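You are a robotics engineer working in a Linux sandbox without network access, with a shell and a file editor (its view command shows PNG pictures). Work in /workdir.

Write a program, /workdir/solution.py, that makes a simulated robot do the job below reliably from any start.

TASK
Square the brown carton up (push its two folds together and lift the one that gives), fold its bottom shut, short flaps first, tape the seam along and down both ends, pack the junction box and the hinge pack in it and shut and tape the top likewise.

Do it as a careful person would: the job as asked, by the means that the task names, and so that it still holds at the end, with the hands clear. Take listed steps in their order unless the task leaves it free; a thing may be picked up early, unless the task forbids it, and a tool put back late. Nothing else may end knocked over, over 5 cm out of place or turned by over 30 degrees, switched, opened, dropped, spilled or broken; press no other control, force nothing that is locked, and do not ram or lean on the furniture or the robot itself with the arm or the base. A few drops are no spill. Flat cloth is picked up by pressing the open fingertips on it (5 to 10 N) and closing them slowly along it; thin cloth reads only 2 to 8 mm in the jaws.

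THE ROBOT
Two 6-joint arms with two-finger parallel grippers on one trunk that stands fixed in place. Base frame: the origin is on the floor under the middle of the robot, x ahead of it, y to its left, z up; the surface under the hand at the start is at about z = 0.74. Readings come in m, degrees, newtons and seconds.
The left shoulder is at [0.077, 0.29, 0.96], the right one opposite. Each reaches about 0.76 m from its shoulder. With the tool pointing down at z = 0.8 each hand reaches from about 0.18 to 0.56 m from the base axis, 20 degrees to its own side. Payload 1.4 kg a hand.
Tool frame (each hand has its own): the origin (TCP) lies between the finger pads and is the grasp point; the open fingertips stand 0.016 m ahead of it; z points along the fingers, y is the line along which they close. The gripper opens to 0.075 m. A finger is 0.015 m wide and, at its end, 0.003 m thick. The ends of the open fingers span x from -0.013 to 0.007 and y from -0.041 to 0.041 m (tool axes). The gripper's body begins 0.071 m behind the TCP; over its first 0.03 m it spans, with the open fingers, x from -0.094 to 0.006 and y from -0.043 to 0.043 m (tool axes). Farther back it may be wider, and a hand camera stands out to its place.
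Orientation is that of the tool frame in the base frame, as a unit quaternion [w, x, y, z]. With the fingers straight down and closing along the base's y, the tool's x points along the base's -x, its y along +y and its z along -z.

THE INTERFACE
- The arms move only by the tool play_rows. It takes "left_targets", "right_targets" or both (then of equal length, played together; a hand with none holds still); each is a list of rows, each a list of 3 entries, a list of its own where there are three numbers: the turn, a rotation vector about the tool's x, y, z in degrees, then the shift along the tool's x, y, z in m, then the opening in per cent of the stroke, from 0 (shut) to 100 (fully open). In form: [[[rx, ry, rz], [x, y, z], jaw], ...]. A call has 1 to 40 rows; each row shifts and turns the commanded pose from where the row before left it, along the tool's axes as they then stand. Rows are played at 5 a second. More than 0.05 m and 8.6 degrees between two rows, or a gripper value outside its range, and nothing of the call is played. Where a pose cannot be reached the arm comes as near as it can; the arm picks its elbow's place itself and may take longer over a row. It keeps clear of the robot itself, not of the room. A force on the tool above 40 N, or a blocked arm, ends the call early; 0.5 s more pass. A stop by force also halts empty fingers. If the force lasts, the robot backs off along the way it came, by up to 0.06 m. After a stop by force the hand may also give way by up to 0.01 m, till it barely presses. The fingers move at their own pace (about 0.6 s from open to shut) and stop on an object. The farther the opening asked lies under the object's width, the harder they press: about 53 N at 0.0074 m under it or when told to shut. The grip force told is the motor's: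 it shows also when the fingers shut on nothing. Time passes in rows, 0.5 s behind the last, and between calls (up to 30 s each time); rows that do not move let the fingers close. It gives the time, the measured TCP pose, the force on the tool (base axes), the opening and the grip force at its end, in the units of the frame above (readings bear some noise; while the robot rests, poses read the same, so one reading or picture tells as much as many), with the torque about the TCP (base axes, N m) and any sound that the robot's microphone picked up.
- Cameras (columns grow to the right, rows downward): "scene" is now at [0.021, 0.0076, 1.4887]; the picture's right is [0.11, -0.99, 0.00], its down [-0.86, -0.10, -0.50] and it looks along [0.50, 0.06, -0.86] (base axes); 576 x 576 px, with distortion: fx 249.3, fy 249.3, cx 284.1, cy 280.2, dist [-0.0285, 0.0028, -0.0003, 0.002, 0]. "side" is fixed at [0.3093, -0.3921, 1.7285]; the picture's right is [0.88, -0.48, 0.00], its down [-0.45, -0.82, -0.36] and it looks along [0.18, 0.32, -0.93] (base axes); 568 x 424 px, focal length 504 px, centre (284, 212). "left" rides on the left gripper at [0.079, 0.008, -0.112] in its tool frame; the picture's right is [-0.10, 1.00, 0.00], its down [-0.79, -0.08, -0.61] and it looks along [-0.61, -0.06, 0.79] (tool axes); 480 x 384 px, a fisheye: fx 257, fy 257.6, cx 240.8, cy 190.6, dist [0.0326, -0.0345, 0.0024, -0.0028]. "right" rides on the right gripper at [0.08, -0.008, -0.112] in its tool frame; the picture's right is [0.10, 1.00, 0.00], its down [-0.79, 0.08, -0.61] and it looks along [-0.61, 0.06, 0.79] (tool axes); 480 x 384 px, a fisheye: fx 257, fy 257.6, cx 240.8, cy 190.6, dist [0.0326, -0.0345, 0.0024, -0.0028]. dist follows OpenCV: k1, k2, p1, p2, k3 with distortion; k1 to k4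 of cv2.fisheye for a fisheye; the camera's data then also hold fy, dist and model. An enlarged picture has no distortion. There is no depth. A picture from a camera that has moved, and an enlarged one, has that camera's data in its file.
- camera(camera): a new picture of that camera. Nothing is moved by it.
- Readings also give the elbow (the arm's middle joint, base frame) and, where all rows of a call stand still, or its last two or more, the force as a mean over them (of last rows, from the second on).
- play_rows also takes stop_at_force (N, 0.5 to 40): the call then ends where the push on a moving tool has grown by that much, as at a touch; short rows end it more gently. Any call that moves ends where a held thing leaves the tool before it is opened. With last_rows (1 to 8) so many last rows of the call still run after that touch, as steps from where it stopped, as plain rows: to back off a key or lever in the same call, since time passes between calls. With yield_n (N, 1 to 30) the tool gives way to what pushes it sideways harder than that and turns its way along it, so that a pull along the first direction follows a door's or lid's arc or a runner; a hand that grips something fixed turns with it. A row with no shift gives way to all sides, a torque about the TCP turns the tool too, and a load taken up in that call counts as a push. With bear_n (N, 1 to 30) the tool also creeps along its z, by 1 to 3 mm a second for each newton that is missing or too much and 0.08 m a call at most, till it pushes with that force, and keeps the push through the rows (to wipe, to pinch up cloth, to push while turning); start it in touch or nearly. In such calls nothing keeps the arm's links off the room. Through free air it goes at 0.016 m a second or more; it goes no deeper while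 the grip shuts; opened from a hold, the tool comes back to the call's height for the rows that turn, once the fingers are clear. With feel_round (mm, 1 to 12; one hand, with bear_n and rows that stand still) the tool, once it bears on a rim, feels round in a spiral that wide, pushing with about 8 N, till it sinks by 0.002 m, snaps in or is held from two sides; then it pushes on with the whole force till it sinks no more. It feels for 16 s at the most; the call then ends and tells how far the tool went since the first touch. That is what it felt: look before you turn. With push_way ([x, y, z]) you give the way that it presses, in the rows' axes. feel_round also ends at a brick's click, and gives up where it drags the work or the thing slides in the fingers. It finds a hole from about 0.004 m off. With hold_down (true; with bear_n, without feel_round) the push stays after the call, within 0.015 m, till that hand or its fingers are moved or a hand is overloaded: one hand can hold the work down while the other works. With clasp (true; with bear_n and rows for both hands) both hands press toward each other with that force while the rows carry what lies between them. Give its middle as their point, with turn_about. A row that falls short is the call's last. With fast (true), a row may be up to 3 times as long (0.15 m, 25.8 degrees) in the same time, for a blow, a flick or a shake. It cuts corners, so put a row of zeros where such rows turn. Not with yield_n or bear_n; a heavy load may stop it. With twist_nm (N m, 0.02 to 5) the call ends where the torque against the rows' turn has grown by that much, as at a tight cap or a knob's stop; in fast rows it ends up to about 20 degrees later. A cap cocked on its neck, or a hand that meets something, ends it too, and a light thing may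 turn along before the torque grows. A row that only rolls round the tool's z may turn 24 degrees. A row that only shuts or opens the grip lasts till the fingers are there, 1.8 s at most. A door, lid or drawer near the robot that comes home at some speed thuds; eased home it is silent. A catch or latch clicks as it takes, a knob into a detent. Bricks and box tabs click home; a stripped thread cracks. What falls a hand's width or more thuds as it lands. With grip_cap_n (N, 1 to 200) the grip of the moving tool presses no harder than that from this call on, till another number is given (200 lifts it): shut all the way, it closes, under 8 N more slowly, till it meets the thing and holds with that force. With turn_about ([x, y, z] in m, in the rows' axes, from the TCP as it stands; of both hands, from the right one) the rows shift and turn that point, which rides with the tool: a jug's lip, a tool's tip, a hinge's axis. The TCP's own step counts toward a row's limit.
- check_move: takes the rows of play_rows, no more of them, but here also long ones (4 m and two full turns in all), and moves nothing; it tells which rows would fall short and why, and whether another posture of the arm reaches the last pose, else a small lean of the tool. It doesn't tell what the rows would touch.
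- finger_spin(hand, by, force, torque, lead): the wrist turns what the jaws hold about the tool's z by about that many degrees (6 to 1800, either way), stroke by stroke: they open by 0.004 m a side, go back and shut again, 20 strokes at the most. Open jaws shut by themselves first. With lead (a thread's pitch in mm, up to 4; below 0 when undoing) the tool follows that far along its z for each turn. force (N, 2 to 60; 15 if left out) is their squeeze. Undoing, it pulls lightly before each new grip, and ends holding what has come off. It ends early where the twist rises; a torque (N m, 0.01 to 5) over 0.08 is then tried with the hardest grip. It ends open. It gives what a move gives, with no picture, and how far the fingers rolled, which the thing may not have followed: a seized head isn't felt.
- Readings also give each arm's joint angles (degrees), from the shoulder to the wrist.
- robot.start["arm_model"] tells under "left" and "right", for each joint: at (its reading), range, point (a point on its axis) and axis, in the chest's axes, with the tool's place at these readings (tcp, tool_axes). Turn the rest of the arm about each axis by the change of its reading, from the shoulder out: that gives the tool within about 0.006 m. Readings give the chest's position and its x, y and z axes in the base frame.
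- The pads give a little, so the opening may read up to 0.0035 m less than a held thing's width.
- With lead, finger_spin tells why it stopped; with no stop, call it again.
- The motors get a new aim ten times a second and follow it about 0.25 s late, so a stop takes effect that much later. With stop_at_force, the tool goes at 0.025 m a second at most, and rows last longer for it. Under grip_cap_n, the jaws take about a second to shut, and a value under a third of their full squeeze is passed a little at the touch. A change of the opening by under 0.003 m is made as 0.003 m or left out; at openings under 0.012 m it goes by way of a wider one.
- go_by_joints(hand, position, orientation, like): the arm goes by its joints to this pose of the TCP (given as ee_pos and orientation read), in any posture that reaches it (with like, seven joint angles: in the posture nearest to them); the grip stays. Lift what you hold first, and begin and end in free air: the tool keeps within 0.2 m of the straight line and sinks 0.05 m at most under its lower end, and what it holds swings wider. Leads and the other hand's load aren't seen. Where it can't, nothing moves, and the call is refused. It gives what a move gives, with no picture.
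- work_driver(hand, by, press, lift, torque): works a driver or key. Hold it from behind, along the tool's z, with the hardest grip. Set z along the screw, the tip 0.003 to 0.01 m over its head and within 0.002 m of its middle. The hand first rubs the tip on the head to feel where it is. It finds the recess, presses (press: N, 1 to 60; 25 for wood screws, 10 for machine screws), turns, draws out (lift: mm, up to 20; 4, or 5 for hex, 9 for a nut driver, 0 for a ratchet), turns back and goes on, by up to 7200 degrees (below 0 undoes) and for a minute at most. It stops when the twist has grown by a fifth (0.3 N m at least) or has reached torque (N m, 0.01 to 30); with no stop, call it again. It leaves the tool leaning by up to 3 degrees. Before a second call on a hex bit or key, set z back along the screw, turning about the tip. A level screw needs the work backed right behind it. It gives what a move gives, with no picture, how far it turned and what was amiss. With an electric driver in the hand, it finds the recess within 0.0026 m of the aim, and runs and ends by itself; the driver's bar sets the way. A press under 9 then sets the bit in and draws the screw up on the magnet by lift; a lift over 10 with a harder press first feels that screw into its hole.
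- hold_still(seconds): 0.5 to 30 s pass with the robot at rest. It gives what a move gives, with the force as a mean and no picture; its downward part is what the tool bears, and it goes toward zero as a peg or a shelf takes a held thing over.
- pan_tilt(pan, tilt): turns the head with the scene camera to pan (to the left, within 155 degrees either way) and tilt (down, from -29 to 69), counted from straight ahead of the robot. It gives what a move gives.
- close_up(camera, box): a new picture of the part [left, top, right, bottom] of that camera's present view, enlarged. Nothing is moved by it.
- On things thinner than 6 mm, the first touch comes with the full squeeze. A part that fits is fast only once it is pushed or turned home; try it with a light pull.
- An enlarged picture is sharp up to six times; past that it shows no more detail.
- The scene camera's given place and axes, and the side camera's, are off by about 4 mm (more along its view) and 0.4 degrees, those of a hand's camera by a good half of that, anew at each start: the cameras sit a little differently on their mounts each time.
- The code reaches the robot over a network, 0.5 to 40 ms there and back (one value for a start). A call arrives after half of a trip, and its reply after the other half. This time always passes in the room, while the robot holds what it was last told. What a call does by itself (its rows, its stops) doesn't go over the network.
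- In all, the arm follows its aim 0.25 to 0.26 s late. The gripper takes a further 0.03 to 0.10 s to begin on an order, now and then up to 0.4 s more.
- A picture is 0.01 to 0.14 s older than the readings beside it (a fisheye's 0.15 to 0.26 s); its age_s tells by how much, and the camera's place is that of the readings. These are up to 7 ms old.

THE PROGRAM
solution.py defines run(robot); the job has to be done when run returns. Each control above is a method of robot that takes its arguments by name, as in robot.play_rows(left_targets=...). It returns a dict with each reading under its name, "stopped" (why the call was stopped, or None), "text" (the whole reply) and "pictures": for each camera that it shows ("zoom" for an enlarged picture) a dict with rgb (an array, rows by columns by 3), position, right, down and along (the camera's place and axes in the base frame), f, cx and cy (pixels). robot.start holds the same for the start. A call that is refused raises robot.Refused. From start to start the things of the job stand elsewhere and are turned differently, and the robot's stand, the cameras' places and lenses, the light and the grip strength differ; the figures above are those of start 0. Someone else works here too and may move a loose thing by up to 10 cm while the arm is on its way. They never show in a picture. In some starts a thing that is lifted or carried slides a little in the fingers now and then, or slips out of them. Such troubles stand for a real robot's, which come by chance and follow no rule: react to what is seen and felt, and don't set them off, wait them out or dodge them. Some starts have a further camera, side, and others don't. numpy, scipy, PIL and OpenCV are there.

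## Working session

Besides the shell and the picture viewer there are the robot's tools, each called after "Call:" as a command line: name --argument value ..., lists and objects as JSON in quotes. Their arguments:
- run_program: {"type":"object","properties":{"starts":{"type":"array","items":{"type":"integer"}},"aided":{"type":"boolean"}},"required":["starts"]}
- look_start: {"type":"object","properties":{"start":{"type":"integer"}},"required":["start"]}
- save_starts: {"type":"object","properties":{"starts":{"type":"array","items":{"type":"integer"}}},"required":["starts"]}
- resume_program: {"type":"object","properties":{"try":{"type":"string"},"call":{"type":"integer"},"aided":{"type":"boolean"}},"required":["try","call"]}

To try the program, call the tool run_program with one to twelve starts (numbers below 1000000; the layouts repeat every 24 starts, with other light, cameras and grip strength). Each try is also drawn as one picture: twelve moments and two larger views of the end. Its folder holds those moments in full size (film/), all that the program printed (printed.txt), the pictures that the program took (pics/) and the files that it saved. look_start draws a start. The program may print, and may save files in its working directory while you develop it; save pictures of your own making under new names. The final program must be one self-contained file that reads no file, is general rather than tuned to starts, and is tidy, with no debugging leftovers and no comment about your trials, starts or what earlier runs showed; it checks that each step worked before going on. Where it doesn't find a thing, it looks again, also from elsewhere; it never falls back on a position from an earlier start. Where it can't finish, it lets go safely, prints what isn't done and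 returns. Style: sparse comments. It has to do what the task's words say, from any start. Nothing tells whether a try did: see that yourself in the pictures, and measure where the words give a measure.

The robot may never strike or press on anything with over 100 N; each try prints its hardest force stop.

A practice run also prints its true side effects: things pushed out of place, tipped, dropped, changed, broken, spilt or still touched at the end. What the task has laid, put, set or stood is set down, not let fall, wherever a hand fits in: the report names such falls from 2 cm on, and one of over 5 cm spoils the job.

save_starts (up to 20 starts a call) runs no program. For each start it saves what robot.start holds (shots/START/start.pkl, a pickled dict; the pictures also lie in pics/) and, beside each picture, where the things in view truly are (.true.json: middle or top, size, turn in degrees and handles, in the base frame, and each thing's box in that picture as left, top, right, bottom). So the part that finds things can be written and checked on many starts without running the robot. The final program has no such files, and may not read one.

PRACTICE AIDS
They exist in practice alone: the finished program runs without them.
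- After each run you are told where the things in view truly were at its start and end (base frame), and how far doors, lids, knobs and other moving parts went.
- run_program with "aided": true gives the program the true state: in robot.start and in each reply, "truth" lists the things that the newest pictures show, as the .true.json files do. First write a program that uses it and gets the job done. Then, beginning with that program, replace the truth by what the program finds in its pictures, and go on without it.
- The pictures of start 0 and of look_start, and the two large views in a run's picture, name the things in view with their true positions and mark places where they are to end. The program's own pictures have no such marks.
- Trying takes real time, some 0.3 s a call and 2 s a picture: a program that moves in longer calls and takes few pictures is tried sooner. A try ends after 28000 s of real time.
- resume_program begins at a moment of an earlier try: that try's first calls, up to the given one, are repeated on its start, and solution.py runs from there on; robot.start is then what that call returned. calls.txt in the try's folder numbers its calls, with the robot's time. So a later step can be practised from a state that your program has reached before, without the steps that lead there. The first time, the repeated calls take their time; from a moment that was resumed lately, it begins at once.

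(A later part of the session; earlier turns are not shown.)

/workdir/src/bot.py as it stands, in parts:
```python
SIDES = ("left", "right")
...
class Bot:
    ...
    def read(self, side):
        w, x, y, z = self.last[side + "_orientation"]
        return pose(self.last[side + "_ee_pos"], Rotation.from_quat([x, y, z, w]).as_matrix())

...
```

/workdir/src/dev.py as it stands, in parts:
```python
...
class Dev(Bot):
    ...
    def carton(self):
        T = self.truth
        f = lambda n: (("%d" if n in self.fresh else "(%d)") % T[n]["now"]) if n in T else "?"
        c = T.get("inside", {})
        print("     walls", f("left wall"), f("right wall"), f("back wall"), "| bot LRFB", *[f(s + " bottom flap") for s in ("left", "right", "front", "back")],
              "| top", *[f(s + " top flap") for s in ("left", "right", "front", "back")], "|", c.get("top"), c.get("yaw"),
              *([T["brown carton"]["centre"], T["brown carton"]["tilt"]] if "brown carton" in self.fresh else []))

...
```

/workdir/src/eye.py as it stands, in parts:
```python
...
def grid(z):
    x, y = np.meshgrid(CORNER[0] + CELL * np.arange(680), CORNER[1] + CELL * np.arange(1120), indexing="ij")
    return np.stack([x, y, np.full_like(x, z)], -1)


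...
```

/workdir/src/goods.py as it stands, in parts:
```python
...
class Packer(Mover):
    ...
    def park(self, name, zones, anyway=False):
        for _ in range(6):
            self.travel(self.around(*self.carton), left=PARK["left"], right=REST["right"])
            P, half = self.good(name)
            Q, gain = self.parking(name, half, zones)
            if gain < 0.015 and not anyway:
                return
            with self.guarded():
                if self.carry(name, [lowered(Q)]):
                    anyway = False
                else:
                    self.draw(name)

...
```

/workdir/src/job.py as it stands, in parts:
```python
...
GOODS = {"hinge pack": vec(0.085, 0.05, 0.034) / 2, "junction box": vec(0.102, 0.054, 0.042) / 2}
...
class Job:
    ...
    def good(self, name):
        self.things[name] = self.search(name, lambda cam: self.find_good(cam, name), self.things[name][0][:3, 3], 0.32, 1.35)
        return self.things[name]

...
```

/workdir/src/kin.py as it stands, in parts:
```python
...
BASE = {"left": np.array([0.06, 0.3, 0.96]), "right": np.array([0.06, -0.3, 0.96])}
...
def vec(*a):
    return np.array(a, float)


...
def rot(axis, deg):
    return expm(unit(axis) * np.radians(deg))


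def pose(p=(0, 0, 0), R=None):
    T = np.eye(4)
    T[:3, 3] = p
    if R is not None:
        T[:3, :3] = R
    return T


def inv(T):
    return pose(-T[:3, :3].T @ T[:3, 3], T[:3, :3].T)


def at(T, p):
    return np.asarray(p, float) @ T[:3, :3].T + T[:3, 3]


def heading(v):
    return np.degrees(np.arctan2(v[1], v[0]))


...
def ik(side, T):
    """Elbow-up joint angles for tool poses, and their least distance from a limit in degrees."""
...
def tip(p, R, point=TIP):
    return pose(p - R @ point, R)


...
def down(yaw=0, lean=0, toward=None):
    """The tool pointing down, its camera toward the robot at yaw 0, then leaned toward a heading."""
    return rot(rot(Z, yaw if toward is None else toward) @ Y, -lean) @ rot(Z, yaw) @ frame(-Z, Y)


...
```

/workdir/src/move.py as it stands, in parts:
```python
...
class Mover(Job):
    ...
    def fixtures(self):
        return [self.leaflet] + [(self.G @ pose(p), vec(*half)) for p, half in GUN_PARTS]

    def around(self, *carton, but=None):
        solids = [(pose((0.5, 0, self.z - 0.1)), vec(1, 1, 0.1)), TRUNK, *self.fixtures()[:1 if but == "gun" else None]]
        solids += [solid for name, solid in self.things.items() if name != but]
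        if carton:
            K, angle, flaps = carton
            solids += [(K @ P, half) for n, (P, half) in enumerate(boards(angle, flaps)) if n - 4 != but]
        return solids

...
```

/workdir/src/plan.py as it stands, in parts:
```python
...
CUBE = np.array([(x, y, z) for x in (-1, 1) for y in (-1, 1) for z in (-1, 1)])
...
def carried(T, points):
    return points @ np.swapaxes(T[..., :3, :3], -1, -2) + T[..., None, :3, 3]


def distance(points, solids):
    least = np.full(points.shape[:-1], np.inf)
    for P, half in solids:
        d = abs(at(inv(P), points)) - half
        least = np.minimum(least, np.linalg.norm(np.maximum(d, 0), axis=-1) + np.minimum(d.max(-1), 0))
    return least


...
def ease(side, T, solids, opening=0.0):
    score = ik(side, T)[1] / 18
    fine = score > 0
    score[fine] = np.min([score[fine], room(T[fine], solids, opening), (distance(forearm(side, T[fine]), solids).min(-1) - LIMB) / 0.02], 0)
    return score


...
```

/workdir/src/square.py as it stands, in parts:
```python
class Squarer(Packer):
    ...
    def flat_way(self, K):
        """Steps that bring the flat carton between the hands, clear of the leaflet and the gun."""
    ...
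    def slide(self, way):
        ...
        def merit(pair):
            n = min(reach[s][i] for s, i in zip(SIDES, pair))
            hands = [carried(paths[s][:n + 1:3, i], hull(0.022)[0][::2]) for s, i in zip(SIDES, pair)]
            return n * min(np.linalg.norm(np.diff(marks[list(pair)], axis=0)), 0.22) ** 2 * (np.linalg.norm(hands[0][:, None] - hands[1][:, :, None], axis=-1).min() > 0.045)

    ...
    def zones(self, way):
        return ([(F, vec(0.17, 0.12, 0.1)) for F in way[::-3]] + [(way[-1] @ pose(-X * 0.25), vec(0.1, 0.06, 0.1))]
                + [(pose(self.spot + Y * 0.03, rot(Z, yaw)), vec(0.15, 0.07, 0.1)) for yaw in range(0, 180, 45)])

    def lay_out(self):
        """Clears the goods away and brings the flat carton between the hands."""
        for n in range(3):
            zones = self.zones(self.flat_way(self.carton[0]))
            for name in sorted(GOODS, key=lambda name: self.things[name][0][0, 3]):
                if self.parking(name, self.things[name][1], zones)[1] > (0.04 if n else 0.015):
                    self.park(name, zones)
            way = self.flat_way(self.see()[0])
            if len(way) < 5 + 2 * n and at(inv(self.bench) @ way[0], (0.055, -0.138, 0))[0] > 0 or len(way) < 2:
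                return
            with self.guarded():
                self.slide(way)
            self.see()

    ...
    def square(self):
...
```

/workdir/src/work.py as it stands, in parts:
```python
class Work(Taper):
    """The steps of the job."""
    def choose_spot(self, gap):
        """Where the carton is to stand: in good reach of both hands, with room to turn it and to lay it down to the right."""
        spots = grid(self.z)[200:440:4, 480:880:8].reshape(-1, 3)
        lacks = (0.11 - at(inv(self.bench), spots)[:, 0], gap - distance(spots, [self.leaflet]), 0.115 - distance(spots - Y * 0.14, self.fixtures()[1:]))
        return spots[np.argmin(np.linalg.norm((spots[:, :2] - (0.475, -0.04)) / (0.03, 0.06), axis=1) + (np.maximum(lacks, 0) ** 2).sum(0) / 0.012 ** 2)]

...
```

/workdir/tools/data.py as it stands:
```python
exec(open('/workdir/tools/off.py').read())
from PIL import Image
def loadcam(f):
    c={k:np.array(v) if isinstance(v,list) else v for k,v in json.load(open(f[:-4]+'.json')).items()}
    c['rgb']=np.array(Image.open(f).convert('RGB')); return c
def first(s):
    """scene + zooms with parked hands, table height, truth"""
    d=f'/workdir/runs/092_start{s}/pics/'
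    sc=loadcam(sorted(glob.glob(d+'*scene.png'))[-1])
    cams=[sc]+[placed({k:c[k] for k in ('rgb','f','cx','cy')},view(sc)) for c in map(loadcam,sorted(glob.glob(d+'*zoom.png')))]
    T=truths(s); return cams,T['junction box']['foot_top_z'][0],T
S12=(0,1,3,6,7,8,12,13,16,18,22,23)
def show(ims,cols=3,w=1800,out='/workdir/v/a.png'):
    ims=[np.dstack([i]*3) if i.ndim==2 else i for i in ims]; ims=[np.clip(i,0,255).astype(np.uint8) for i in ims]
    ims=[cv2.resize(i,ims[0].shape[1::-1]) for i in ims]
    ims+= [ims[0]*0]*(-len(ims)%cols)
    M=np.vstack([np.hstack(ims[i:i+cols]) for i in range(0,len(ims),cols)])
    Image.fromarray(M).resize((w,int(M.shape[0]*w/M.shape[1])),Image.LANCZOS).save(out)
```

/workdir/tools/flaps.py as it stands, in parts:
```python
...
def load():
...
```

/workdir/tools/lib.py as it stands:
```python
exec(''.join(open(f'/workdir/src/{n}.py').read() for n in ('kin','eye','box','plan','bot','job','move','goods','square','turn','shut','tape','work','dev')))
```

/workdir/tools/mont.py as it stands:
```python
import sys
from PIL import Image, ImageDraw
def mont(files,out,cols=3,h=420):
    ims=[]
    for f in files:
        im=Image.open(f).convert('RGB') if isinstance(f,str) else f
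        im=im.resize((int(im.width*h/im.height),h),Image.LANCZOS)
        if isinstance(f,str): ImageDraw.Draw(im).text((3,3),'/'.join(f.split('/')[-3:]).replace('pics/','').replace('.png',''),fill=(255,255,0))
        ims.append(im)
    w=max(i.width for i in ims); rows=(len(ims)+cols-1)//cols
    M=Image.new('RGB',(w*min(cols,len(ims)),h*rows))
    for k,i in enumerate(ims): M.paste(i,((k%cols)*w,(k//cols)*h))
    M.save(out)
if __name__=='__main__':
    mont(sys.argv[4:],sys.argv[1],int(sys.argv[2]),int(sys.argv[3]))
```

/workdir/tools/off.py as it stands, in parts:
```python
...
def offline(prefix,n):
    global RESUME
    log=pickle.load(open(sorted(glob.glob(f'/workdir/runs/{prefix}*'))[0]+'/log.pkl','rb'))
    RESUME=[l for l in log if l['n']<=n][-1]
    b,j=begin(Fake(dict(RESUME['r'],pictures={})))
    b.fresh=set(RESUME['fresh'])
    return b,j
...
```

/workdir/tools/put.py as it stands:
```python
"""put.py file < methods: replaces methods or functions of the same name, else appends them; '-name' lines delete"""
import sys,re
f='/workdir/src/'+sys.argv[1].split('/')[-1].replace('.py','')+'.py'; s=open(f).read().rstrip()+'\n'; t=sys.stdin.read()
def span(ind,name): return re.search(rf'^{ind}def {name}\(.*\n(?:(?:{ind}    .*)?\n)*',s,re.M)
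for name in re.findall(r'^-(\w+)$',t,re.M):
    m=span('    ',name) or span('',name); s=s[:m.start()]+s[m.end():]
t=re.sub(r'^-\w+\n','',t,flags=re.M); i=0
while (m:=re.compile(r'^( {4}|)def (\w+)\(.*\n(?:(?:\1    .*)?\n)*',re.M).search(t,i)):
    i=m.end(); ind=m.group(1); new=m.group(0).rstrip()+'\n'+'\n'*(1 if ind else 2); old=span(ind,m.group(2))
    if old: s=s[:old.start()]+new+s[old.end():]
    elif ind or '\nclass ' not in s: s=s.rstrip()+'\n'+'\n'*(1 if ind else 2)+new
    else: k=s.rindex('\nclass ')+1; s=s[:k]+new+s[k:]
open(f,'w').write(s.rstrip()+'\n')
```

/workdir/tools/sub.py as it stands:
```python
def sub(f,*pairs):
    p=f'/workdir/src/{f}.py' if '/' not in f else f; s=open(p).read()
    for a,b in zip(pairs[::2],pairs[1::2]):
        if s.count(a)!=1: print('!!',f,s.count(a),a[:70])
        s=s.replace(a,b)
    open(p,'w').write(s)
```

```bash
cd /workdir && cat tools/dry.py tools/off.py; ls tools shots; sed -n '/\[131\] see/,/DONE square/p' runs/119_start7/out.txt | cut -c1-160 | head -30; sed -n 75,170p src/square.py
```

```text
"""dry.py exp layouts...: kinematic dry run"""
exec(open('/workdir/tools/data.py').read())
import sys,io,contextlib,traceback
LAY=pickle.load(open('/workdir/tools/layouts.pkl','rb'))
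class Ideal:
    Refused=Exception
    def __init__(s): s.T={k:PARK[k].copy() for k in SIDES}; s.j={k:100 for k in SIDES}; s.t=0; s.start=s.reply()
    def reply(s):
        r=dict(stopped=None,text='rip',pictures={},clock=s.t)
        for k in SIDES:
            x,y,z,w=Rotation.from_matrix(s.T[k][:3,:3]).as_quat()
            r.update({k+'_ee_pos':s.T[k][:3,3],k+'_orientation':[w,x,y,z],k+'_force':[0,0,0],k+'_opening':max(s.j[k]*0.00075,{18:0.052,15:0.022}.get(getattr(s,'cap',0),0.022 if getattr(s,'gun',0) and k=='right' else 0.003))})
        return r
    def play_rows(s,**a):
        s.cap=a.get('grip_cap_n',getattr(s,'cap',0)); s.gun=(getattr(s,'gun',0) or s.cap==15) and not s.j['right']
        near=1
        for i in range(max(len(a.get(k+'_targets',[])) for k in SIDES)):
            for k in SIDES:
                for w,p,s.j[k] in a.get(k+'_targets',[])[i:i+1]: s.T[k]=s.T[k]@pose(p,expm(np.radians(w)))
            P=[np.r_[at(s.T[k],hull(s.j[k]*0.00075)[0]),forearm(k,s.T[k])] for k in SIDES]; r=np.r_[np.zeros(len(P[0])-6),[LIMB]*6]
            near=min(near,(np.linalg.norm(P[0][:,None]-P[1],axis=-1)-r-r[:,None]).min())
        if near<0.03: print("HANDS",round(near*1000),[f.name for f in traceback.extract_stack()[-5:-2] if f.name not in('play','go')])
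        s.t+=0.5+0.2*max(len(a.get(k+'_targets',[])) for k in SIDES)
        return s.reply()
    def hold_still(s,**k): return s.reply()
    pan_tilt=go_by_joints=hold_still
climb=lambda f,x,s:(0,x)
friction=lambda q:np.zeros(6)
if not os.environ.get('PRESS'): pressing=lambda s,T,*a:T
Dev.after=lambda s:None
class Aided(Work):
    def survey(self):
        vars(self).update(copy.deepcopy(LAY[NOW])); self.gun_place=self.G
        if SPOT: self.choose_spot=lambda:vec(*SPOT,self.z)
    def good(self,name): return self.things[name]
    def gun(self): return self.G
    def see(self,*beliefs):
        K,angle,flaps=(beliefs or [self.carton])[0]
        if K[1, 0] > 0 and K[2, 1] > 0.7: K, flaps = K @ pose(R=rot(Y, 180)), flaps[[2, 3, 0, 1, 6, 7, 4, 5]]
        self.carton=K,angle,flaps; return self.carton
    def glance(self,side): return dict(placed(dict(rgb=np.zeros((9,9,3)),f=1,cx=4,cy=4),pose((0,0,9),down())),**{k:np.full((9,9),k=='red',np.float32) for k in TINTS})
    def find_roller(self,K,u): return at(self.bot.hand('right')@self.H,ROLLER)
    def taped(self,*a): return True
    def in_hand(self,*a): pass
    def inside(self,name): return np.linalg.norm(self.things[name][0][:2,3]-self.carton[0][:2,3])<0.08
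_b=begin
def begin(r):
    global BOT
    b,j=_b(r); BOT=b; globals().update(st=lambda *a:0,snap=lambda *a:0,gst=lambda *a:0,gs=lambda *a:0,gt=lambda *a:0,gh=lambda *a:0); return b,j
exec(open(sys.argv[1]).read())
for a in sys.argv[2:]:
    NOW,*SPOT=eval(a+','); f=io.StringIO(); t=time.time(); R=Ideal()
    with contextlib.redirect_stdout(f):
        try: run(R)
        except Exception: print(traceback.format_exc()[-400:])
    print(a,f"{R.t:.0f}s cpu {time.time()-t:.0f}:",re.sub(' +',' ',f.getvalue().replace('\n',' | ')))
exec(open('/workdir/tools/lib.py').read())
import glob
class Fake:
    Refused=Exception
    def __init__(s,r): s.start=r
def offline(prefix,n):
    global RESUME
    log=pickle.load(open(sorted(glob.glob(f'/workdir/runs/{prefix}*'))[0]+'/log.pkl','rb'))
    RESUME=[l for l in log if l['n']<=n][-1]
    b,j=begin(Fake(dict(RESUME['r'],pictures={})))
    b.fresh=set(RESUME['fresh'])
    return b,j
def logof(prefix):
    return pickle.load(open(sorted(glob.glob(f'/workdir/runs/{prefix}*'))[0]+'/log.pkl','rb'))
def truths(n):
    T={}
    for f in glob.glob(f'/workdir/shots/{n}/pics/*.true.json'):
        d=json.load(open(f))
        for t in (d if isinstance(d,list) else d.get('things',[])): T[t['name']]=t
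    return T
shots:
0
1
10
11
12
13
14
15
16
17
18
19
2
20
21
22
23
3
4
5
6
7
8
9

tools:
data.py
dry.py
flaps.py
fr.py
fric.py
last.sh
layouts.pkl
lib.py
mk.py
mont.py
off.py
ortho.py
put.py
roll.py
s1.py
s2.py
s3.py
sub.py
sum.py
tips.py
[131] see [ 0.489 -0.329] -86 err [ 9 1 -6] [0 0 0] a 2/2 f [0 0 0 0]/[0 0 1 0]
slide 20 {'left': ([-0.14, -0.09], 2), 'right': ([0.0, 0.09], 2)}
[136] see [ 0.483 -0.319] -85 err [ 9 0 -6] [0 0 0] a 2/2 f [0 0 0 0]/[0 0 0 0]
[137] see [ 0.483 -0.319] -85 err [ 9 1 -6] [0 0 0] a 2/2 f [0 0 0 0]/[0 0 0 0]
slide 19 {'left': ([-0.14, -0.09], 1), 'right': ([0.0, 0.09], 1)}
[142] see [ 0.484 -0.32 ] -85 err [ 9 0 -6] [0 0 1] a 2/2 f [0 0 0 0]/[0 0 0 0]
!l-8 !l-6 145 table 41 2.9 K470,-314,809 ypr-85,0,0 a2 L2,33,-69 F1,-3,18 o0 R62,-92,-52 F-14,5,23 o74
147 hook -116 0.9 R64,-75,-47 F-2,0,2 o75
148 hook -115 0.9 R64,-73,-47 F-3,-1,0 o75
149 hook -115 1.2 R63,-73,-46 F-5,0,0 o75
150 hook -114 1.1 R64,-73,-47 F-7,-2,3 o75
151 rubbed f0,0,-12,0,0,0,0,0 R64,-71,-33 F-5,-2,-7 o75
153 pinch K475,-307,809 ypr-82,0,0 a2 f0,0,-43,0,0,0,0,0 R66,-85,-23 F3,-1,-6 o2
!l-8 !l-5 156 moved 18/18 K499,-146,819 ypr-85,1,-5 a2 f0,0,-32,1,1,0,0,0
159 lifted K503,-135,823 ypr-88,-5,-4 a51 f0,0,-37,0,3,0,0,0 R36,-91,76 F0,-1,-4 o2
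160 lowered K491,-151,826 ypr-91,-4,-4 a22 f0,0,-33,0,3,0,0,-2 R56,-93,15 F1,-1,3 o3
162 free K487,-162,809 ypr-91,0,0 a14 f1,0,-20,0,1,0,0,-1
[164] see [ 0.494 -0.16 ] -90 err [ 7 2 -6] [0 0 0] a 15/14 f [0 0 0 0]/[ 1 0 0 -1]
[165] see [ 0.494 -0.16 ] -90 err [ 7 2 -6] [0 0 0] a 15/14 f [0 0 0 0]/[ 1 0 0 -1]
167 ready L-167,-6,-77 F-2,1,3 o0 R136,-5,-52 F4,-2,-1 o50
169 top K488,-44,810 ypr-91,0,1 a135 f1,0,-20,0,1,0,0,3 L-138,-9,-64 F3,-1,-2 o0 R54,-9,13 F-1,-3,8 o50
170 free K489,-90,809 ypr-92,0,0 a91
[172] see [ 0.496 -0.09 ] -91 err [ 8 1 -6] [0 0 1] a 91/91 f [0 0 0 0]/[1 1 0 1]
DONE square the carton 172 345
        C, yaw, *_ = self.flat()
        pad = vec(0, 0.0375, 0.016)
        finger = lambda v, h, lean: tip(at(C, (0.125, v, h)), down(yaw + 180, lean, yaw + 90), pad)
        lean = max(range(44, 18, -3), key=lambda lean: min(4, *(ik("right", finger(v, 0, lean))[1] for v in (-0.13, -0.1))))
        felt = lambda: at(inv(C) @ bot.hand("right"), pad)[2]
        L, _ = attitude("left", [(at(C, (0.085, 0.025, h)), solids + body(finger(-0.1, 0.02, lean))) for h in (0.05, 0.016)], like=down(-60, 45))
        hold = lambda h: touch(at(C, (0.085, 0.025, h)), Z, L)
        self.travel(solids, dict(left=0, right=100), left=hold(0.04), right=finger(-0.126, 0.03, lean))
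        bot.play(left=bot.line("left", hold(0.01), pressing("left", hold(0.01), -Z * 12), speed=0.08))
        for h in (-0.004, -0.008, -0.012):
            bot.go("right", finger(-0.126, h, lean), speed=0.025, rest=1); st(f"table {lean} {felt() * 1000:.1f}", *SIDES)
            if bot.force("right")[2] > 6:
                break
        height += felt() + 0.00012 * bot.force("right")[2]
        bot.go("right", finger(-0.133, height + 0.008, lean), finger(-0.126, height, lean), speed=0.04)
        aim = finger(-0.115, height, lean)
        up = -aim[:3, 1]
        for force in (0, 1, 2, 3):
            bot.go("right", pressing("right", aim, up * force, pad), speed=0.04); st(f"hook {at(inv(C) @ bot.hand('right'), pad)[1] * 1000:.0f} {(felt() - height) * 1000:.1f}", "right")
            aim = aim @ pose(Z * np.clip(0.8 * (felt() - height), -0.003, 0.0015))
        v, h = arc(FLAP, 56 - lean)
        aim = shifted(aim, C[:3, 1] * (FLAP - v) + Z * h)
        bot.go("right", pressing("right", aim, up * 4.5, pad), speed=0.03); st("rubbed", "right")
        aim = aim @ pose(Y * at(inv(aim) @ C, (0, -CREASES[0], 0)))
        bot.go("right", pressing("right", aim, up * 5), jaw=0, speed=0.03, rest=4, grip_cap_n=50)
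        bot.go("right", shifted(aim, Z * 0.012), speed=0.06, rest=1); st("pinch", "right")
        bot.go("left", hold(0.01), hold(0.05))

    def crack_open(self):
        """Lifts the upper wall by its flap, level, while the left hand holds the left fold down."""
        bot, way = self.bot, self.flat_way(self.carton[0])
        moves = way @ inv(way[0])
        moves = moves[:1 + np.cumprod(ik("right", moves[1:] @ bot.cmd["right"])[1] > 3).sum()]
        self.travel(self.around(), left=REST["left"])
        bot.play(right=moves @ bot.cmd["right"]); st(f"moved {len(moves)}/{len(way)}")
        self.carton = moves[-1] @ self.carton[0], *self.carton[1:]
        A = pressing("right", bot.cmd["right"], Z * 2)
        C, yaw, *_ = self.flat()
        L = reaching("left", down(yaw + 80, 32, -45), at(C, (-0.085, -0.02, 0.06)))
        stop = lambda h: tip(at(C, (-0.085, -0.02, h)), L)
        opened = lambda a, force=0: pressing("right", shifted(A, C[:3, :3] @ (rot(Y, -a) @ X - X) * SHORT), C[:3, :3] @ rot(Y, -0.7 * a) @ Z * force)
        self.move(left=stop(0.05))
        bot.go("left", stop(0.005), speed=0.05)
        bot.go("right", *[opened(a, 3.8) for a in (15, 30, 45)], speed=0.05, rest=2); st("lifted", "right")
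        bot.go("right", pressing("right", opened(30), A[:3, 1] * 3), speed=0.06); st("lowered", "right")
        bot.grip("right", 70)
        bot.play(left=bot.line("left", stop(0.06)), right=bot.line("right", shifted(bot.hand("right"), -C[:3, 1] * 0.03 + Z * 0.01))); st("free")

    def push_folds(self, seconds):
        """Pushes the right fold, between the open fingers, toward the left one and holds it well past square, since it springs back."""
        bot = self.bot
        C, yaw, angle, _ = self.flat()
        U, pad = C[:3, 0], vec(0, -0.025, 0.016)
        L = reaching("left", down(yaw + 90, 52, yaw + 20), at(C, (-0.1, -0.01, 0.05)))
        R = reaching("right", down(yaw + 90, 33, yaw + 180), at(C, (0.24, -0.01, 0.09)), at(C, (0.15, -0.01, 0.19)))
        stop = lambda gap, force=0.0: pressing("left", tip(at(C, (-0.104 - gap, -0.01, 0.002 + gap / 4)), L), (U - 0.3 * Z) * force)

        def push(a, force=0.0, gap=0.0):
            u, h = np.subtract(arc(SHORT, a), arc(0.028, max(a, 57)))
            way = rot(C[:3, 1], -np.interp(a, (0, 30, 90, 110, 130), (0, 15, 42, 50, 76))) @ -U
            return pressing("right", tip(at(C, (0.103 + u + gap, -0.01, 0.004 + h)), R, pad), way * force, pad)

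        self.travel(self.around(*self.carton), dict(left=0, right=67), left=shifted(stop(0.025), Z * 0.025), right=shifted(push(angle, gap=0.02), Z * 0.02))
        bot.play(left=bot.line("left", stop(0.012), stop(0, 2), speed=0.05), right=bot.line("right", push(angle, gap=0.012), push(angle), speed=0.05)); st("ready", *SIDES)
        angles = np.arange(angle, 137, 3)
        bot.play(left=[stop(0, 3) if a < 122 else stop((a - 122) * 0.006) for a in angles], right=[push(a, 3) for a in angles] + [push(136, 6)], rest=round(seconds * 5)); st("top", *SIDES)
        bot.play(right=[push(a) for a in range(135, 84, -6)] + [shifted(push(85, gap=0.02), Z * 0.03)]); st("free")

    def square(self):
        def check(angle):
            K, before, flaps = self.carton
            self.carton = K @ pose(X * (arc(SHORT / 2, angle)[0] - arc(SHORT / 2, before)[0])), angle, flaps
            self.rest()
            return self.see(self.carton, (K, before, flaps))[1]

        height = 0.003
        for n in tries(10, "the carton does not square up"):
            with self.guarded():
                if self.see()[1] > 10:
                    self.push_folds(6 + n // 2)
                    if check(88) > 86:
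                        return
                    continue
                self.lay_out()
                self.take_flap(height)
                caught = self.bot.opening("right")
                if not 0.001 < caught < 0.0055:
                    height = np.clip(height + np.sign(caught - 0.003) * 0.0015, 0, 0.006)
                    raise Stopped("the flap is not in the hand")
                self.crack_open()
                self.carton[2][2] = -15
                check(25)
```

```bash
cd /workdir && cat src/plan.py src/bot.py src/box.py
```

```text
LIMB = 0.04
CUBE = np.array([(x, y, z) for x in (-1, 1) for y in (-1, 1) for z in (-1, 1)])
ATTITUDES = np.array([down(yaw, lean, toward) for lean in range(0, 95, 10)
                      for toward in np.linspace(-180, 180, 1 + round(30 * np.sin(np.radians(lean))), endpoint=False)
                      for yaw in range(-180, 180, 15)])


def hull(opening):
    """Points on the hand in tool axes, and the room that each should have."""
    points = []
    for s in (-1, 1):
        for d in (0.012, 0.027, 0.042, 0.058, 0.074):
            points += [(x, s * (opening / 2 + 0.003 + 0.31 * d), 0.016 - d) for x in np.linspace(0.006, -0.004 - 1.23 * d, 2 + int(d / 0.018))]
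        points += [(x, s * y, z) for x in (-0.094, -0.06, -0.027, 0.006) for y in (0.015, 0.043) for z in (-0.073, -0.097)]
        points += [(x, s * 0.018, z) for x in (0.035, 0.068, 0.1) for z in (-0.107, -0.137)]
    points += [(x - 0.044, y, z) for x, y in zip(*arc(0.034, np.arange(0, 360, 60))) for z in (-0.13, -0.165, -0.195)]
    points = np.array(points)
    return points, np.minimum(0.22 * np.hypot(points[:, 0], points[:, 2] - 0.016), 0.02)


def carried(T, points):
    return points @ np.swapaxes(T[..., :3, :3], -1, -2) + T[..., None, :3, 3]


def distance(points, solids):
    least = np.full(points.shape[:-1], np.inf)
    for P, half in solids:
        d = abs(at(inv(P), points)) - half
        least = np.minimum(least, np.linalg.norm(np.maximum(d, 0), axis=-1) + np.minimum(d.max(-1), 0))
    return least


def room(T, solids, opening=0.0):
    """The hand's clearance at poses T; 1 is ample, 0 is a touch."""
    points, need = hull(opening)
    return (distance(carried(T, points), solids) / need).min(-1)


def forearm(side, T):
    """The middles of balls of radius LIMB that fill the forearm and the wrist."""
    q = ik(side, T)[0]
    out = np.stack([np.cos(q[..., 0]), np.sin(q[..., 0]), 0 * q[..., 0]], -1)
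    way = lambda pitch: out * np.cos(pitch)[..., None] - Z * np.sin(pitch)[..., None]
    elbow = BASE[side] + 0.02 * out + UPPER * way(q[..., 1] - np.pi / 2)
    fore, pitch = FORE * way(q[..., 1] + q[..., 2] - FORE_BEND), q[..., 1:4].sum(-1)
    wrist = elbow + fore + WRIST * way(pitch)
    return np.stack([elbow + t * fore for t in (0.4, 0.6, 0.8, 1)] + [wrist, wrist + 0.045 * way(pitch - np.pi / 2)], -2)


def ease(side, T, solids, opening=0.0):
    score = ik(side, T)[1] / 18
    fine = score > 0
    score[fine] = np.min([score[fine], room(T[fine], solids, opening), (distance(forearm(side, T[fine]), solids).min(-1) - LIMB) / 0.02], 0)
    return score


def clearance(side, T, solids, opening, cargo):
    points = np.r_[hull(opening)[0], [TIP + Y * opening / 2, TIP - Y * opening / 2], cargo]
    return np.minimum(distance(carried(T, points), solids).min(-1), distance(forearm(side, T), solids).min(-1) - LIMB)


def tips(p, R, point=TIP):
    T = np.tile(np.eye(4), (len(R), 1, 1))
    T[:, :3, :3], T[:, :3, 3] = R, p - R @ point
    return T


def touch(p, normal, R):
    """The pose in which the shut fingertips touch a face at p."""
    return tip(p + normal * (abs(normal @ R) @ (0.006, 0.003, 0)), R)


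def attitude(side, stations, opening=0.0, like=None, among=ATTITUDES):
    """The one attitude of the tool that best serves all (tip place, solids) stations."""
    score = np.full(len(among), 1.0)
    for p, _ in stations:
        score = np.minimum(score, ik(side, tips(p, among))[1] / 18)
    for p, solids in stations:
        fine = score > min(0.3, score.max() - 0.01)
        score[fine] = np.minimum(score[fine], room(tips(p, among[fine]), solids, opening))
        score[~fine] -= 9
    best = np.argmax(score + (0 if like is None else 0.1 * np.einsum("nij,ij->n", among, like)))
    return among[best], score[best]


def reaching(side, R, *points):
    """The attitude R, leaned outward no more than it takes to reach the points."""
    axis = np.cross(points[0] - BASE[side], Z)
    return max((rot(axis, lean) @ R for lean in range(0, 40, 4)), key=lambda R: min(10, *(ik(side, tip(p, R))[1] for p in points)))


def body(T):
    return [(T @ pose((-0.044, 0, -0.12)), vec(0.05, 0.045, 0.07)), (T @ pose((-0.035, 0, -0.035)), vec(0.045, 0.06, 0.03))]


def limbs(side, T, opening):
    """Clouds of points whose hulls hold the arm and the hand."""
    points, balls = hull(opening)[0], forearm(side, T)
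    x, y, z = points.T
    hand = [at(T, points[part]) for part in ((z > -0.08) & (y > 0), (z > -0.08) & (y < 0), (z < -0.06) & (x < 0.01), (z < -0.1) & (x > -0.02))]
    elbow = 3 * balls[0] - 2 * balls[1]
    return [(np.array(part)[:, None] + CUBE * pad).reshape(-1, 3)
            for parts, pad in ((hand, 0.008), (([BASE[side], elbow], [elbow, balls[3]], balls[3:]), LIMB)) for part in parts]




SIDES = ("left", "right")


def friction(q):
    weight = 0.92 * np.sin(q[1]) + 0.58 * np.cos(q[1] + q[2] - FORE_BEND) + 0.15 * np.cos(q[1:4].sum())
    return np.radians([0.28, 0.21 + abs(weight), 0.85, 1.0, 0.8, 0.8])


class Halt(Exception):
    """The job cannot go on."""


class Stopped(Halt):
    """A move was cut short."""


def nearest(side, T):
    """T, or where a joint's limit forbids it, the fingertips in their place and the hand turned as little as may be."""
    q, margin = ik(side, T)
    if margin > 0.5:
        return T
    miss = lambda P: np.r_[at(P - T, TIP), 0.03 * logm(P[:3, :3] @ T[:3, :3].T)]
    bounds = LOW + SLIP[side] + 0.01, HIGH + SLIP[side] - 0.01
    fit = least_squares(lambda q: miss(fk(side, q)), np.clip(q, *bounds), bounds=bounds); margin < -5 and print(f"!{side[0]}{margin:.0f}", end=" ")
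    if np.linalg.norm(fit.fun) > 0.015:
        raise Stopped("out of reach")
    return fk(side, fit.x)


class Bot:
    def __init__(self, robot):
        self.robot = robot
        self.last = robot.start
        self.errors = {s: np.zeros(18) for s in SIDES}
        self.cmd = {s: self.hand(s) for s in SIDES}
        self.sent = {s: self.read(s) for s in SIDES}
        self.drag = {s: np.zeros(6) for s in SIDES}
        self.jaw = {s: 100.0 for s in SIDES}
        self.load = {s: (0.0, TIP) for s in SIDES}
        self.cargo = {s: np.zeros((0, 3)) for s in SIDES}
        self.rips = 0

    def read(self, side):
        w, x, y, z = self.last[side + "_orientation"]
        return pose(self.last[side + "_ee_pos"], Rotation.from_quat([x, y, z, w]).as_matrix())

    def hand(self, side):
        return truer(side, ik(side, self.read(side))[0], self.errors[side])

    def opening(self, side):
        return self.last[side + "_opening"]

    def force(self, side):
        return vec(*self.last.get(side + "_mean force", self.last[side + "_force"]))

    def line(self, side, *goals, speed=0.12, spin=35, start=None):
        path, A = [], self.cmd[side] if start is None else start
        for B in goals:
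            n = int(np.ceil(max(np.linalg.norm(B[:3, 3] - A[:3, 3]) / (0.2 * speed),
                                np.degrees(np.linalg.norm(logm(A[:3, :3].T @ B[:3, :3]))) / (0.2 * spin), 1)))
            path += [blend(A, B, (i + 1) / n) for i in range(n)]
            A = B
        return path

    def swing(self, side, B, start=None):
        A = self.cmd[side] if start is None else start
        ends = ik(side, A)[0], ik(side, B)[0]
        path = np.array([fk(side, q) for q in np.linspace(*ends, 9)])
        steps = np.diff(path, axis=0)
        n = int(8 * max(np.linalg.norm(steps[:, :3, 3], axis=1).max() / 0.04, np.linalg.norm(steps[:, :3, :3], axis=(1, 2)).max() / 0.18))
        return [fk(side, q) for q in np.linspace(*ends, n + 2)[1:-1]] + [B]

    def play(self, left=None, right=None, jaws=None, rest=0, **options):
        """Follows the paths, leading each joint by its friction."""
        paths = {s: [nearest(s, T) for T in p] for s, p in zip(SIDES, (left, right)) if p is not None}
        for s, value in (jaws or {}).items():
            self.jaw[s] = float(value)
            paths.setdefault(s, [self.cmd[s]])
        state = {s: (self.cmd[s], self.sent[s], self.drag[s]) for s in paths}
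        rows = []
        for i in range(max(map(len, paths.values())) + rest):
            new, parts = {}, 1
            for s, (aim, sent, drag) in state.items():
                T = paths[s][min(i, len(paths[s]) - 1)]
                q = joints(s, T, self.errors[s])
                drag = np.clip(drag + (q - joints(s, aim, self.errors[s])) / 0.003, -1, 1)
                sag = levers(s, q, self.load[s][1])[:, 2] * self.load[s][0] / STIFF
                new[s] = T, fk(s, np.clip(q + sag + friction(q) * drag, LOW + 0.01, HIGH - 0.01)), drag
                D = inv(sent) @ new[s][1]
                parts = max(parts, int(np.linalg.norm(D[:3, 3]) / 0.049) + 1, int(np.linalg.norm(logm(D[:3, :3])) / 0.148) + 1)
            rows += [{s: (blend(state[s][0], new[s][0], k / parts), blend(state[s][1], new[s][1], k / parts), new[s][2]) for s in paths}
                     for k in range(1, parts + 1)]
            state = new
        for first in range(0, len(rows), 40):
            chunk, args = rows[first:first + 40], {}
            for s in paths:
                sent = [self.sent[s]] + [row[s][1] for row in chunk]
                steps = [inv(P) @ Q for P, Q in zip(sent, sent[1:])]
                args[s + "_targets"] = [[np.degrees(logm(D[:3, :3])).tolist(), D[:3, 3].tolist(), self.jaw[s]] for D in steps]
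            self.last = self.robot.play_rows(**args, **options)
            why = self.last["stopped"] or next((v for k, v in self.last.items() if "out of reach" in k), "")
            self.rips += len(re.findall(r"\brip", self.last["text"]))
            for s in paths:
                self.cmd[s], self.sent[s], self.drag[s] = chunk[-1][s]
            self.after()
            if why:
                print("!! stopped", why[:90])
                for s in SIDES:
                    self.reaim(s)
                raise Stopped(why)

    def reaim(self, side):
        """A stop leaves the arm's aim unknown; this makes it the measured pose."""
        self.cmd[side], self.sent[side], self.drag[side] = self.hand(side), self.read(side), np.zeros(6)
        position, orientation, like = (list(map(float, self.last[side + key])) for key in ("_ee_pos", "_orientation", "_joint angles"))
        with suppress(self.robot.Refused):
            self.last = self.robot.go_by_joints(hand=side, position=position, orientation=orientation, like=like); self.after()

    def after(self):
        pass

    def go(self, side, *goals, jaw=None, speed=0.12, spin=35, **options):
        self.play(**{side: self.line(side, *goals, speed=speed, spin=spin)}, jaws=None if jaw is None else {side: jaw}, **options)

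    def grip(self, side, jaw, **options):
        self.play(jaws={side: jaw}, rest=2, **options)

    def settle(self, rounds=2, **goals):
        for _ in range(rounds):
            self.play(**{s: self.line(s, shifted(self.cmd[s], at(T, TIP) - at(self.hand(s), TIP))) for s, T in goals.items()}, rest=1)


LONG, SHORT, FLAP, BOARD = 0.2, 0.14, 0.0714, 0.0035
CREASES = (0.0456, 0.0418)
HEIGHT = CREASES[0] + BOARD / 2


def boards(angle, flaps):
    """The carton's walls, bottom flaps and top flaps as (pose, half sizes); x runs along a long wall, y from bottom to top."""
    c, s = arc(SHORT, angle)
    a, b = vec(-LONG - c, 0, -SHORT) / 2, vec(LONG - c, 0, -SHORT) / 2
    ring = [a, b, b + vec(c, 0, s), a + vec(c, 0, s), a]
    walls, lids = [], []
    for i in range(4):
        along = unit(ring[i + 1] - ring[i])
        W = pose((ring[i] + ring[i + 1]) / 2, frame(np.cross(along, Y), Y)) @ pose(-Z * BOARD / 2)
        walls.append((W, vec((LONG, SHORT)[i % 2] / 2, CREASES[i % 2], BOARD / 2)))
    for i, bend in enumerate(flaps):
        (W, half), end = walls[i % 4], 1 if i > 3 else -1
        lids.append((W @ pose(Y * end * half[1], rot(X, end * bend)) @ pose(Y * end * FLAP / 2), vec(half[0] - 0.003, FLAP / 2, BOARD / 2)))
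    return walls + lids


def upended(K, angle, flaps):
    """The same carton, its other end counted as the top."""
    return K @ pose(R=rot(Z, 180)), 180 - angle, flaps[[4, 7, 6, 5, 0, 3, 2, 1]]


def bent(flaps, changes):
    return np.array([changes.get(i, a) for i, a in enumerate(flaps)], float)
```

```bash
cd /workdir && cat > /tmp/a.py <<E
exec(open('/workdir/tools/off.py').read())
b,j=offline('119_start7',95)
self=j
print(j.bench[:2,3],heading(j.bench[:3,0]), j.leaflet[0][:3,3], j.G[:2,3], j.things)
way=j.flat_way(j.carton[0])
print([(w[:2,3].round(2).tolist(),round(heading(w[:3,0]))) for w in way])
bot, solids = self.bot, self.around()
marks = np.array([(u, v, 0) for u in np.linspace(-0.145, 0.145, 7) for v in (-0.09, -0.03, 0.03, 0.09)])
for s in SIDES:
    out = carried(way, marks) - BASE[s]
    P = np.array([[tip(BASE[s] + d, down(heading(d), np.interp(np.hypot(*d[:2]), (0.3, 0.5), (10, 30)))) for d in row] for row in out])
    e=ease(s, P, solids[1:], 0.022)
    print(s, np.cumprod((e > 0.4) & (carried(inv(self.bench) @ way, marks)[..., 0] > 0.025), 0).sum(0).reshape(7,4)); print(e[:6,:8].round(1)); print((ik(s,P)[1])[:6,:8].round())
E
python3 /tmp/a.py; python3 tools/mont.py v/a.png 2 560 shots/7/pics/*scene.png $(ls runs/119_start7/pics/*zoom.png | sed -n 24p)
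```

```text
[0.4526 0.2811] -12.445453643798828 [ 0.7953 -0.3922  0.858 ] [ 0.3736 -0.6611] {'hinge pack': (array([[-0.9168, -0.3994,  0.    ,  0.58  ],
       [ 0.3994, -0.9168,  0.    ,  0.0749],
       [ 0.    ,  0.    ,  1.    ,  0.7467],
       [ 0.    ,  0.    ,  0.    ,  1.    ]]), array([0.0425, 0.025 , 0.017 ])), 'junction box': (array([[-0.9593, -0.2822,  0.    ,  0.5868],
       [ 0.2822, -0.9593,  0.    ,  0.1741],
       [ 0.    ,  0.    ,  1.    ,  0.7507],
       [ 0.    ,  0.    ,  0.    ,  1.    ]]), array([0.051, 0.027, 0.021]))}
[([0.49, -0.34], -92), ([0.48, -0.33], -89), ([0.47, -0.32], -86), ([0.47, -0.31], -86), ([0.47, -0.3], -86), ([0.47, -0.29], -86), ([0.47, -0.28], -86), ([0.47, -0.27], -86), ([0.47, -0.26], -86), ([0.47, -0.25], -86), ([0.47, -0.24], -86), ([0.47, -0.23], -86), ([0.47, -0.22], -86), ([0.48, -0.21], -86), ([0.48, -0.2], -86), ([0.48, -0.19], -86), ([0.48, -0.18], -86), ([0.48, -0.17], -86), ([0.48, -0.16], -86), ([0.48, -0.15], -83), ([0.48, -0.14], -83)]
left [[2 0 0 0]
 [0 0 0 0]
 [0 0 0 0]
 [0 0 0 0]
 [0 0 0 0]
 [0 0 0 0]
 [0 0 0 0]]
[[ 0.4 -0.6 -1.7 -3.  -0.7 -1.6 -2.7 -3.9]
 [ 0.8 -0.1 -1.2 -2.3 -0.3 -1.2 -2.2 -3.3]
 [ 1.2  0.3 -0.6 -1.7  0.  -0.8 -1.7 -2.7]
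 [ 1.4  0.6 -0.4 -1.5  0.2 -0.6 -1.5 -2.5]
 [ 1.7  0.8 -0.2 -1.3  0.5 -0.3 -1.3 -2.3]
 [ 1.9  1.  -0.  -1.1  0.7 -0.1 -1.1 -2.1]]
[[  8. -11. -31. -53. -12. -30. -49. -70.]
 [ 15.  -2. -21. -42.  -6. -22. -40. -59.]
 [ 22.   6. -11. -30.   0. -14. -31. -49.]
 [ 26.  10.  -7. -27.   4. -10. -27. -45.]
 [ 30.  14.  -4. -23.   9.  -6. -23. -42.]
 [ 34.  18.  -0. -20.  13.  -2. -19. -38.]]
right [[ 2 21 21 21]
 [ 7 21 21 21]
 [18 21 21 21]
 [21 21 21 21]
 [21 21 21 21]
 [21 21 21 21]
 [21 21 21 21]]
[[3.1 3.6 3.7 2.4 3.  3.5 3.8 2.6]
 [3.  3.5 3.9 2.7 2.9 3.4 3.9 3. ]
 [2.9 3.4 3.9 3.1 2.8 3.3 3.8 3.3]
 [2.9 3.4 3.9 3.1 2.8 3.3 3.8 3.3]
 [2.9 3.4 3.9 3.  2.8 3.3 3.9 3.2]
 [3.  3.4 4.  2.9 2.9 3.3 3.9 3.2]]
[[56. 65. 66. 42. 54. 63. 69. 46.]
 [54. 63. 70. 49. 52. 61. 71. 53.]
 [52. 60. 70. 56. 50. 59. 69. 60.]
 [52. 61. 71. 55. 51. 59. 69. 59.]
 [53. 61. 71. 54. 51. 60. 69. 58.]
 [53. 62. 72. 52. 51. 60. 70. 57.]]
```

View /workdir/v/a.png

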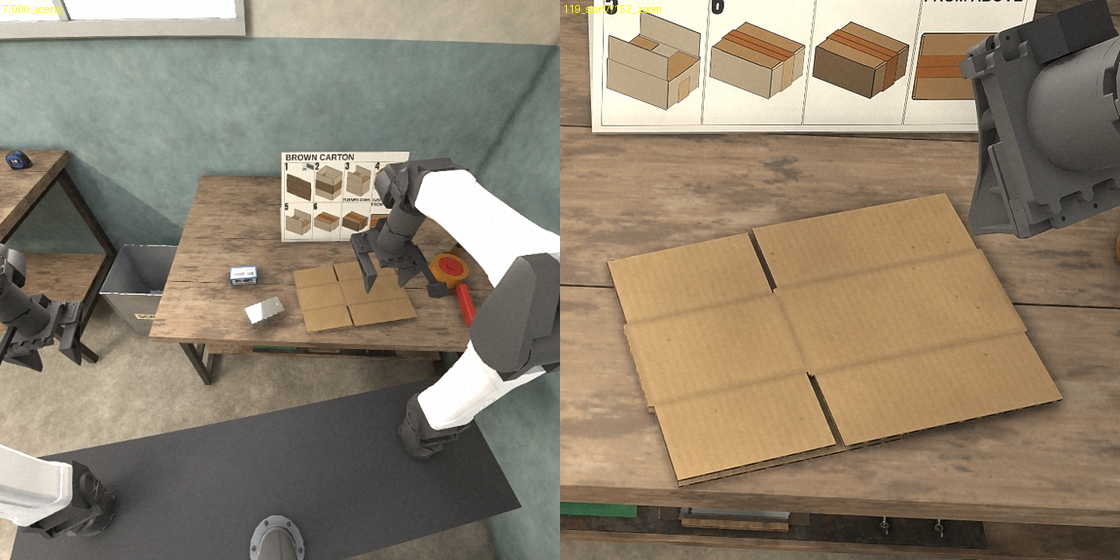

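```bash
cd /workdir && cat tools/data.py tools/lib.py | head -30; sed -n 1,60p src/eye.py
```

```text
exec(open('/workdir/tools/off.py').read())
from PIL import Image
def loadcam(f):
    c={k:np.array(v) if isinstance(v,list) else v for k,v in json.load(open(f[:-4]+'.json')).items()}
    c['rgb']=np.array(Image.open(f).convert('RGB')); return c
def first(s):
    """scene + zooms with parked hands, table height, truth"""
    d=f'/workdir/runs/092_start{s}/pics/'
    sc=loadcam(sorted(glob.glob(d+'*scene.png'))[-1])
    cams=[sc]+[placed({k:c[k] for k in ('rgb','f','cx','cy')},view(sc)) for c in map(loadcam,sorted(glob.glob(d+'*zoom.png')))]
    T=truths(s); return cams,T['junction box']['foot_top_z'][0],T
S12=(0,1,3,6,7,8,12,13,16,18,22,23)
def show(ims,cols=3,w=1800,out='/workdir/v/a.png'):
    ims=[np.dstack([i]*3) if i.ndim==2 else i for i in ims]; ims=[np.clip(i,0,255).astype(np.uint8) for i in ims]
    ims=[cv2.resize(i,ims[0].shape[1::-1]) for i in ims]
    ims+= [ims[0]*0]*(-len(ims)%cols)
    M=np.vstack([np.hstack(ims[i:i+cols]) for i in range(0,len(ims),cols)])
    Image.fromarray(M).resize((w,int(M.shape[0]*w/M.shape[1])),Image.LANCZOS).save(out)
exec(''.join(open(f'/workdir/src/{n}.py').read() for n in ('kin','eye','box','plan','bot','job','move','goods','square','turn','shut','tape','work','dev')))


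def view(cam):
    return pose(cam["position"], frame(cam["along"], cam["down"]))


def placed(cam, T):
    return dict(cam, position=T[:3, 3], right=T[:3, 0], down=T[:3, 1], along=T[:3, 2])


def project(cam, P):
    x, y, z = np.moveaxis(at(inv(view(cam)), P), -1, 0)
    if cam.get("model") == "fisheye":
        r = np.hypot(x, y) + 1e-12
        t = np.minimum(np.arctan2(r, z), 1.3)
        s = t * np.polyval([*cam["dist"][::-1], 1], t * t) / r
        x, y = x * s, y * s
    else:
        x, y = x / z, y / z
        if "dist" in cam:
            k1, k2, p1, p2, k3 = cam["dist"]
            r = x * x + y * y
            s = np.polyval([k3, k2, k1, 1], r)
            x, y = x * s + 2 * p1 * x * y + p2 * (r + 2 * x * x), y * s + p1 * (r + 2 * y * y) + 2 * p2 * x * y
    return np.stack([cam["cx"] + cam["f"] * x, cam["cy"] + cam.get("fy", cam["f"]) * y], -1) - 0.5


def sample(cam, P, image=None):
    """The picture's colours at a grid of points, and where it shows them."""
    uv = project(cam, P).astype(np.float32)
    image = cam["rgb"] if image is None else image
    h, w = image.shape[:2]
    seen = (uv[..., 0] > 1) & (uv[..., 0] < w - 2) & (uv[..., 1] > 1) & (uv[..., 1] < h - 2)
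    if cam.get("model") == "fisheye":
        seen &= np.hypot(uv[..., 0] - cam["cx"], uv[..., 1] - cam["cy"]) < cam["f"]
    return cv2.remap(image, uv[..., 0], uv[..., 1], cv2.INTER_LINEAR, borderMode=cv2.BORDER_REPLICATE), seen


CELL = 0.00125
CORNER = vec(0.1, -0.85)


def grid(z):
    x, y = np.meshgrid(CORNER[0] + CELL * np.arange(680), CORNER[1] + CELL * np.arange(1120), indexing="ij")
    return np.stack([x, y, np.full_like(x, z)], -1)


def mosaic(cams, z):
    G = grid(z)
    top = np.zeros(G.shape, np.uint8)
    for cam in cams:
        image, seen = sample(cam, G)
        top[seen] = image[seen]
    return top


def grain(rgb):
    g = np.log(rgb.astype(np.float32).sum(-1) + 20)
    return np.clip(cv2.GaussianBlur(g, (0, 0), 1.2) - cv2.GaussianBlur(g, (0, 0), 5), -0.08, 0.08)
```

```bash
cd /workdir && python3 tools/put.py goods <<'E'
    def places(self, name, zones):
        """Places for a thing, the present one first, its outline at each, and what speaks against each."""
        P, half = self.things[name]
        spots = grid(self.z + half[2])[120:500:8, 680::8].reshape(-1, 3)
        places = np.array([P] + [pose(p, rot(Z, heading(p - BASE["left"]))) for p in spots])
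        outlines = carried(places, np.r_[CUBE[::2], [Y, -Y]] * half * (1, 1, 0) - Z * half[2])
        x, y, _ = np.moveaxis(at(inv(self.bench), outlines), -1, 0)
        far = np.linalg.norm((places[:, :3, 3] - BASE["left"])[:, :2], axis=1)
        lacks = [0.02 - np.minimum(x, -y).min(1), abs(far - 0.47) - 0.12, 0.025 - distance(outlines, zones).min(1), 0.04 - distance(outlines, [self.leaflet]).min(1)]
        return places, outlines, np.maximum(lacks, 0).T @ (4, 1, 1, 2) + 0.02 * abs(far - 0.45) + 0.01 * np.linalg.norm((places - P)[:, :3, 3], axis=1)

    def parking(self, name, zones):
        """The best place for a thing in the left hand's reach that leaves the zones free and room for the other, and by how much it beats the present one."""
        places, outlines, cost = self.places(name, zones)
        for other in self.things.keys() - {name}:
            later, _, price = self.places(other, zones)
            few = np.r_[0, np.argsort(price)[:300:2]]
            crowding = 2 * np.maximum([0.04 - distance(outlines, [(P, self.things[other][1] - X * 0.015)]).min(1) for P in later[few]], 0)
            cost += crowding[0] + (crowding + price[few, None]).min(0)
        return places[1 + cost[1:].argmin()], cost[0] - cost[1:].min()
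E
python3 - <<'E'
exec(open('/workdir/tools/sub.py').read())
sub('/workdir/src/goods.py','''            P, half = self.good(name)
            Q, gain = self.parking(name, half, zones)''','''            self.good(name)
            Q, gain = self.parking(name, zones)''')
sub('/workdir/src/square.py','self.parking(name, self.things[name][1], zones)','self.parking(name, zones)',
'for v in (-0.09, -0.03, 0.03, 0.09)])','for v in (-0.09, -0.06, -0.03, 0.03, 0.09)])',
'''            return n * min(np.linalg''','''            return (n >= min(len(way), 5)) * n * min(np.linalg''')
E
cat > tools/park.py <<'E'
exec(open('/workdir/tools/data.py').read())
import sys
LAY=pickle.load(open('/workdir/tools/layouts.pkl','rb'))
ims=[]
for n in (map(int,sys.argv[1:]) if sys.argv[1:] else range(24)):
    j=Work.__new__(Work); vars(j).update(copy.deepcopy(LAY[n]))
    j.spot,j.site=j.choose_spot(0.19),j.choose_spot(0.155)
    im=np.full((260,420,3),255,np.uint8)
    px=lambda P:np.int32(np.c_[(0.55-P[:,1])*330,(0.92-P[:,0])*330])
    def d(P,half,c,t=1): cv2.polylines(im,[cv2.convexHull(px(at(P,CUBE*half)))],True,c,t)
    d(j.bench@pose((0.3,-0.57,0)),vec(0.3,0.57,0),(0,0,0))
    for s in j.fixtures(): d(*s,(200,0,0))
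    way=j.flat_way(j.carton[0]); zones=j.zones(way)
    for z in zones: d(*z,(190,190,190))
    d(way[0],vec(.17,.117,0),(200,120,0)); out=[]
    for name in GOODS: d(*j.things[name],(0,0,255) if 'hinge' in name else (0,150,0))
    for k in range(2):
      for name in sorted(GOODS, key=lambda name: j.things[name][0][0, 3]):
        Q,g=j.parking(name,zones)
        if g>(0.04 if k else 0.015): j.things[name]=Q,j.things[name][1]; d(*j.things[name],(0,0,255) if 'hinge' in name else (0,150,0),2)
    out=[round(j.places(name,zones)[2][0]*1000) for name in GOODS]
    cv2.putText(im,f'{n} {out}',(5,18),0,0.6,(0,0,0),2); ims.append(im)
show(ims,5,2100)
E
time python3 tools/park.py
```

```text
real	0m30.654s
user	0m29.751s
sys	0m1.088s
```

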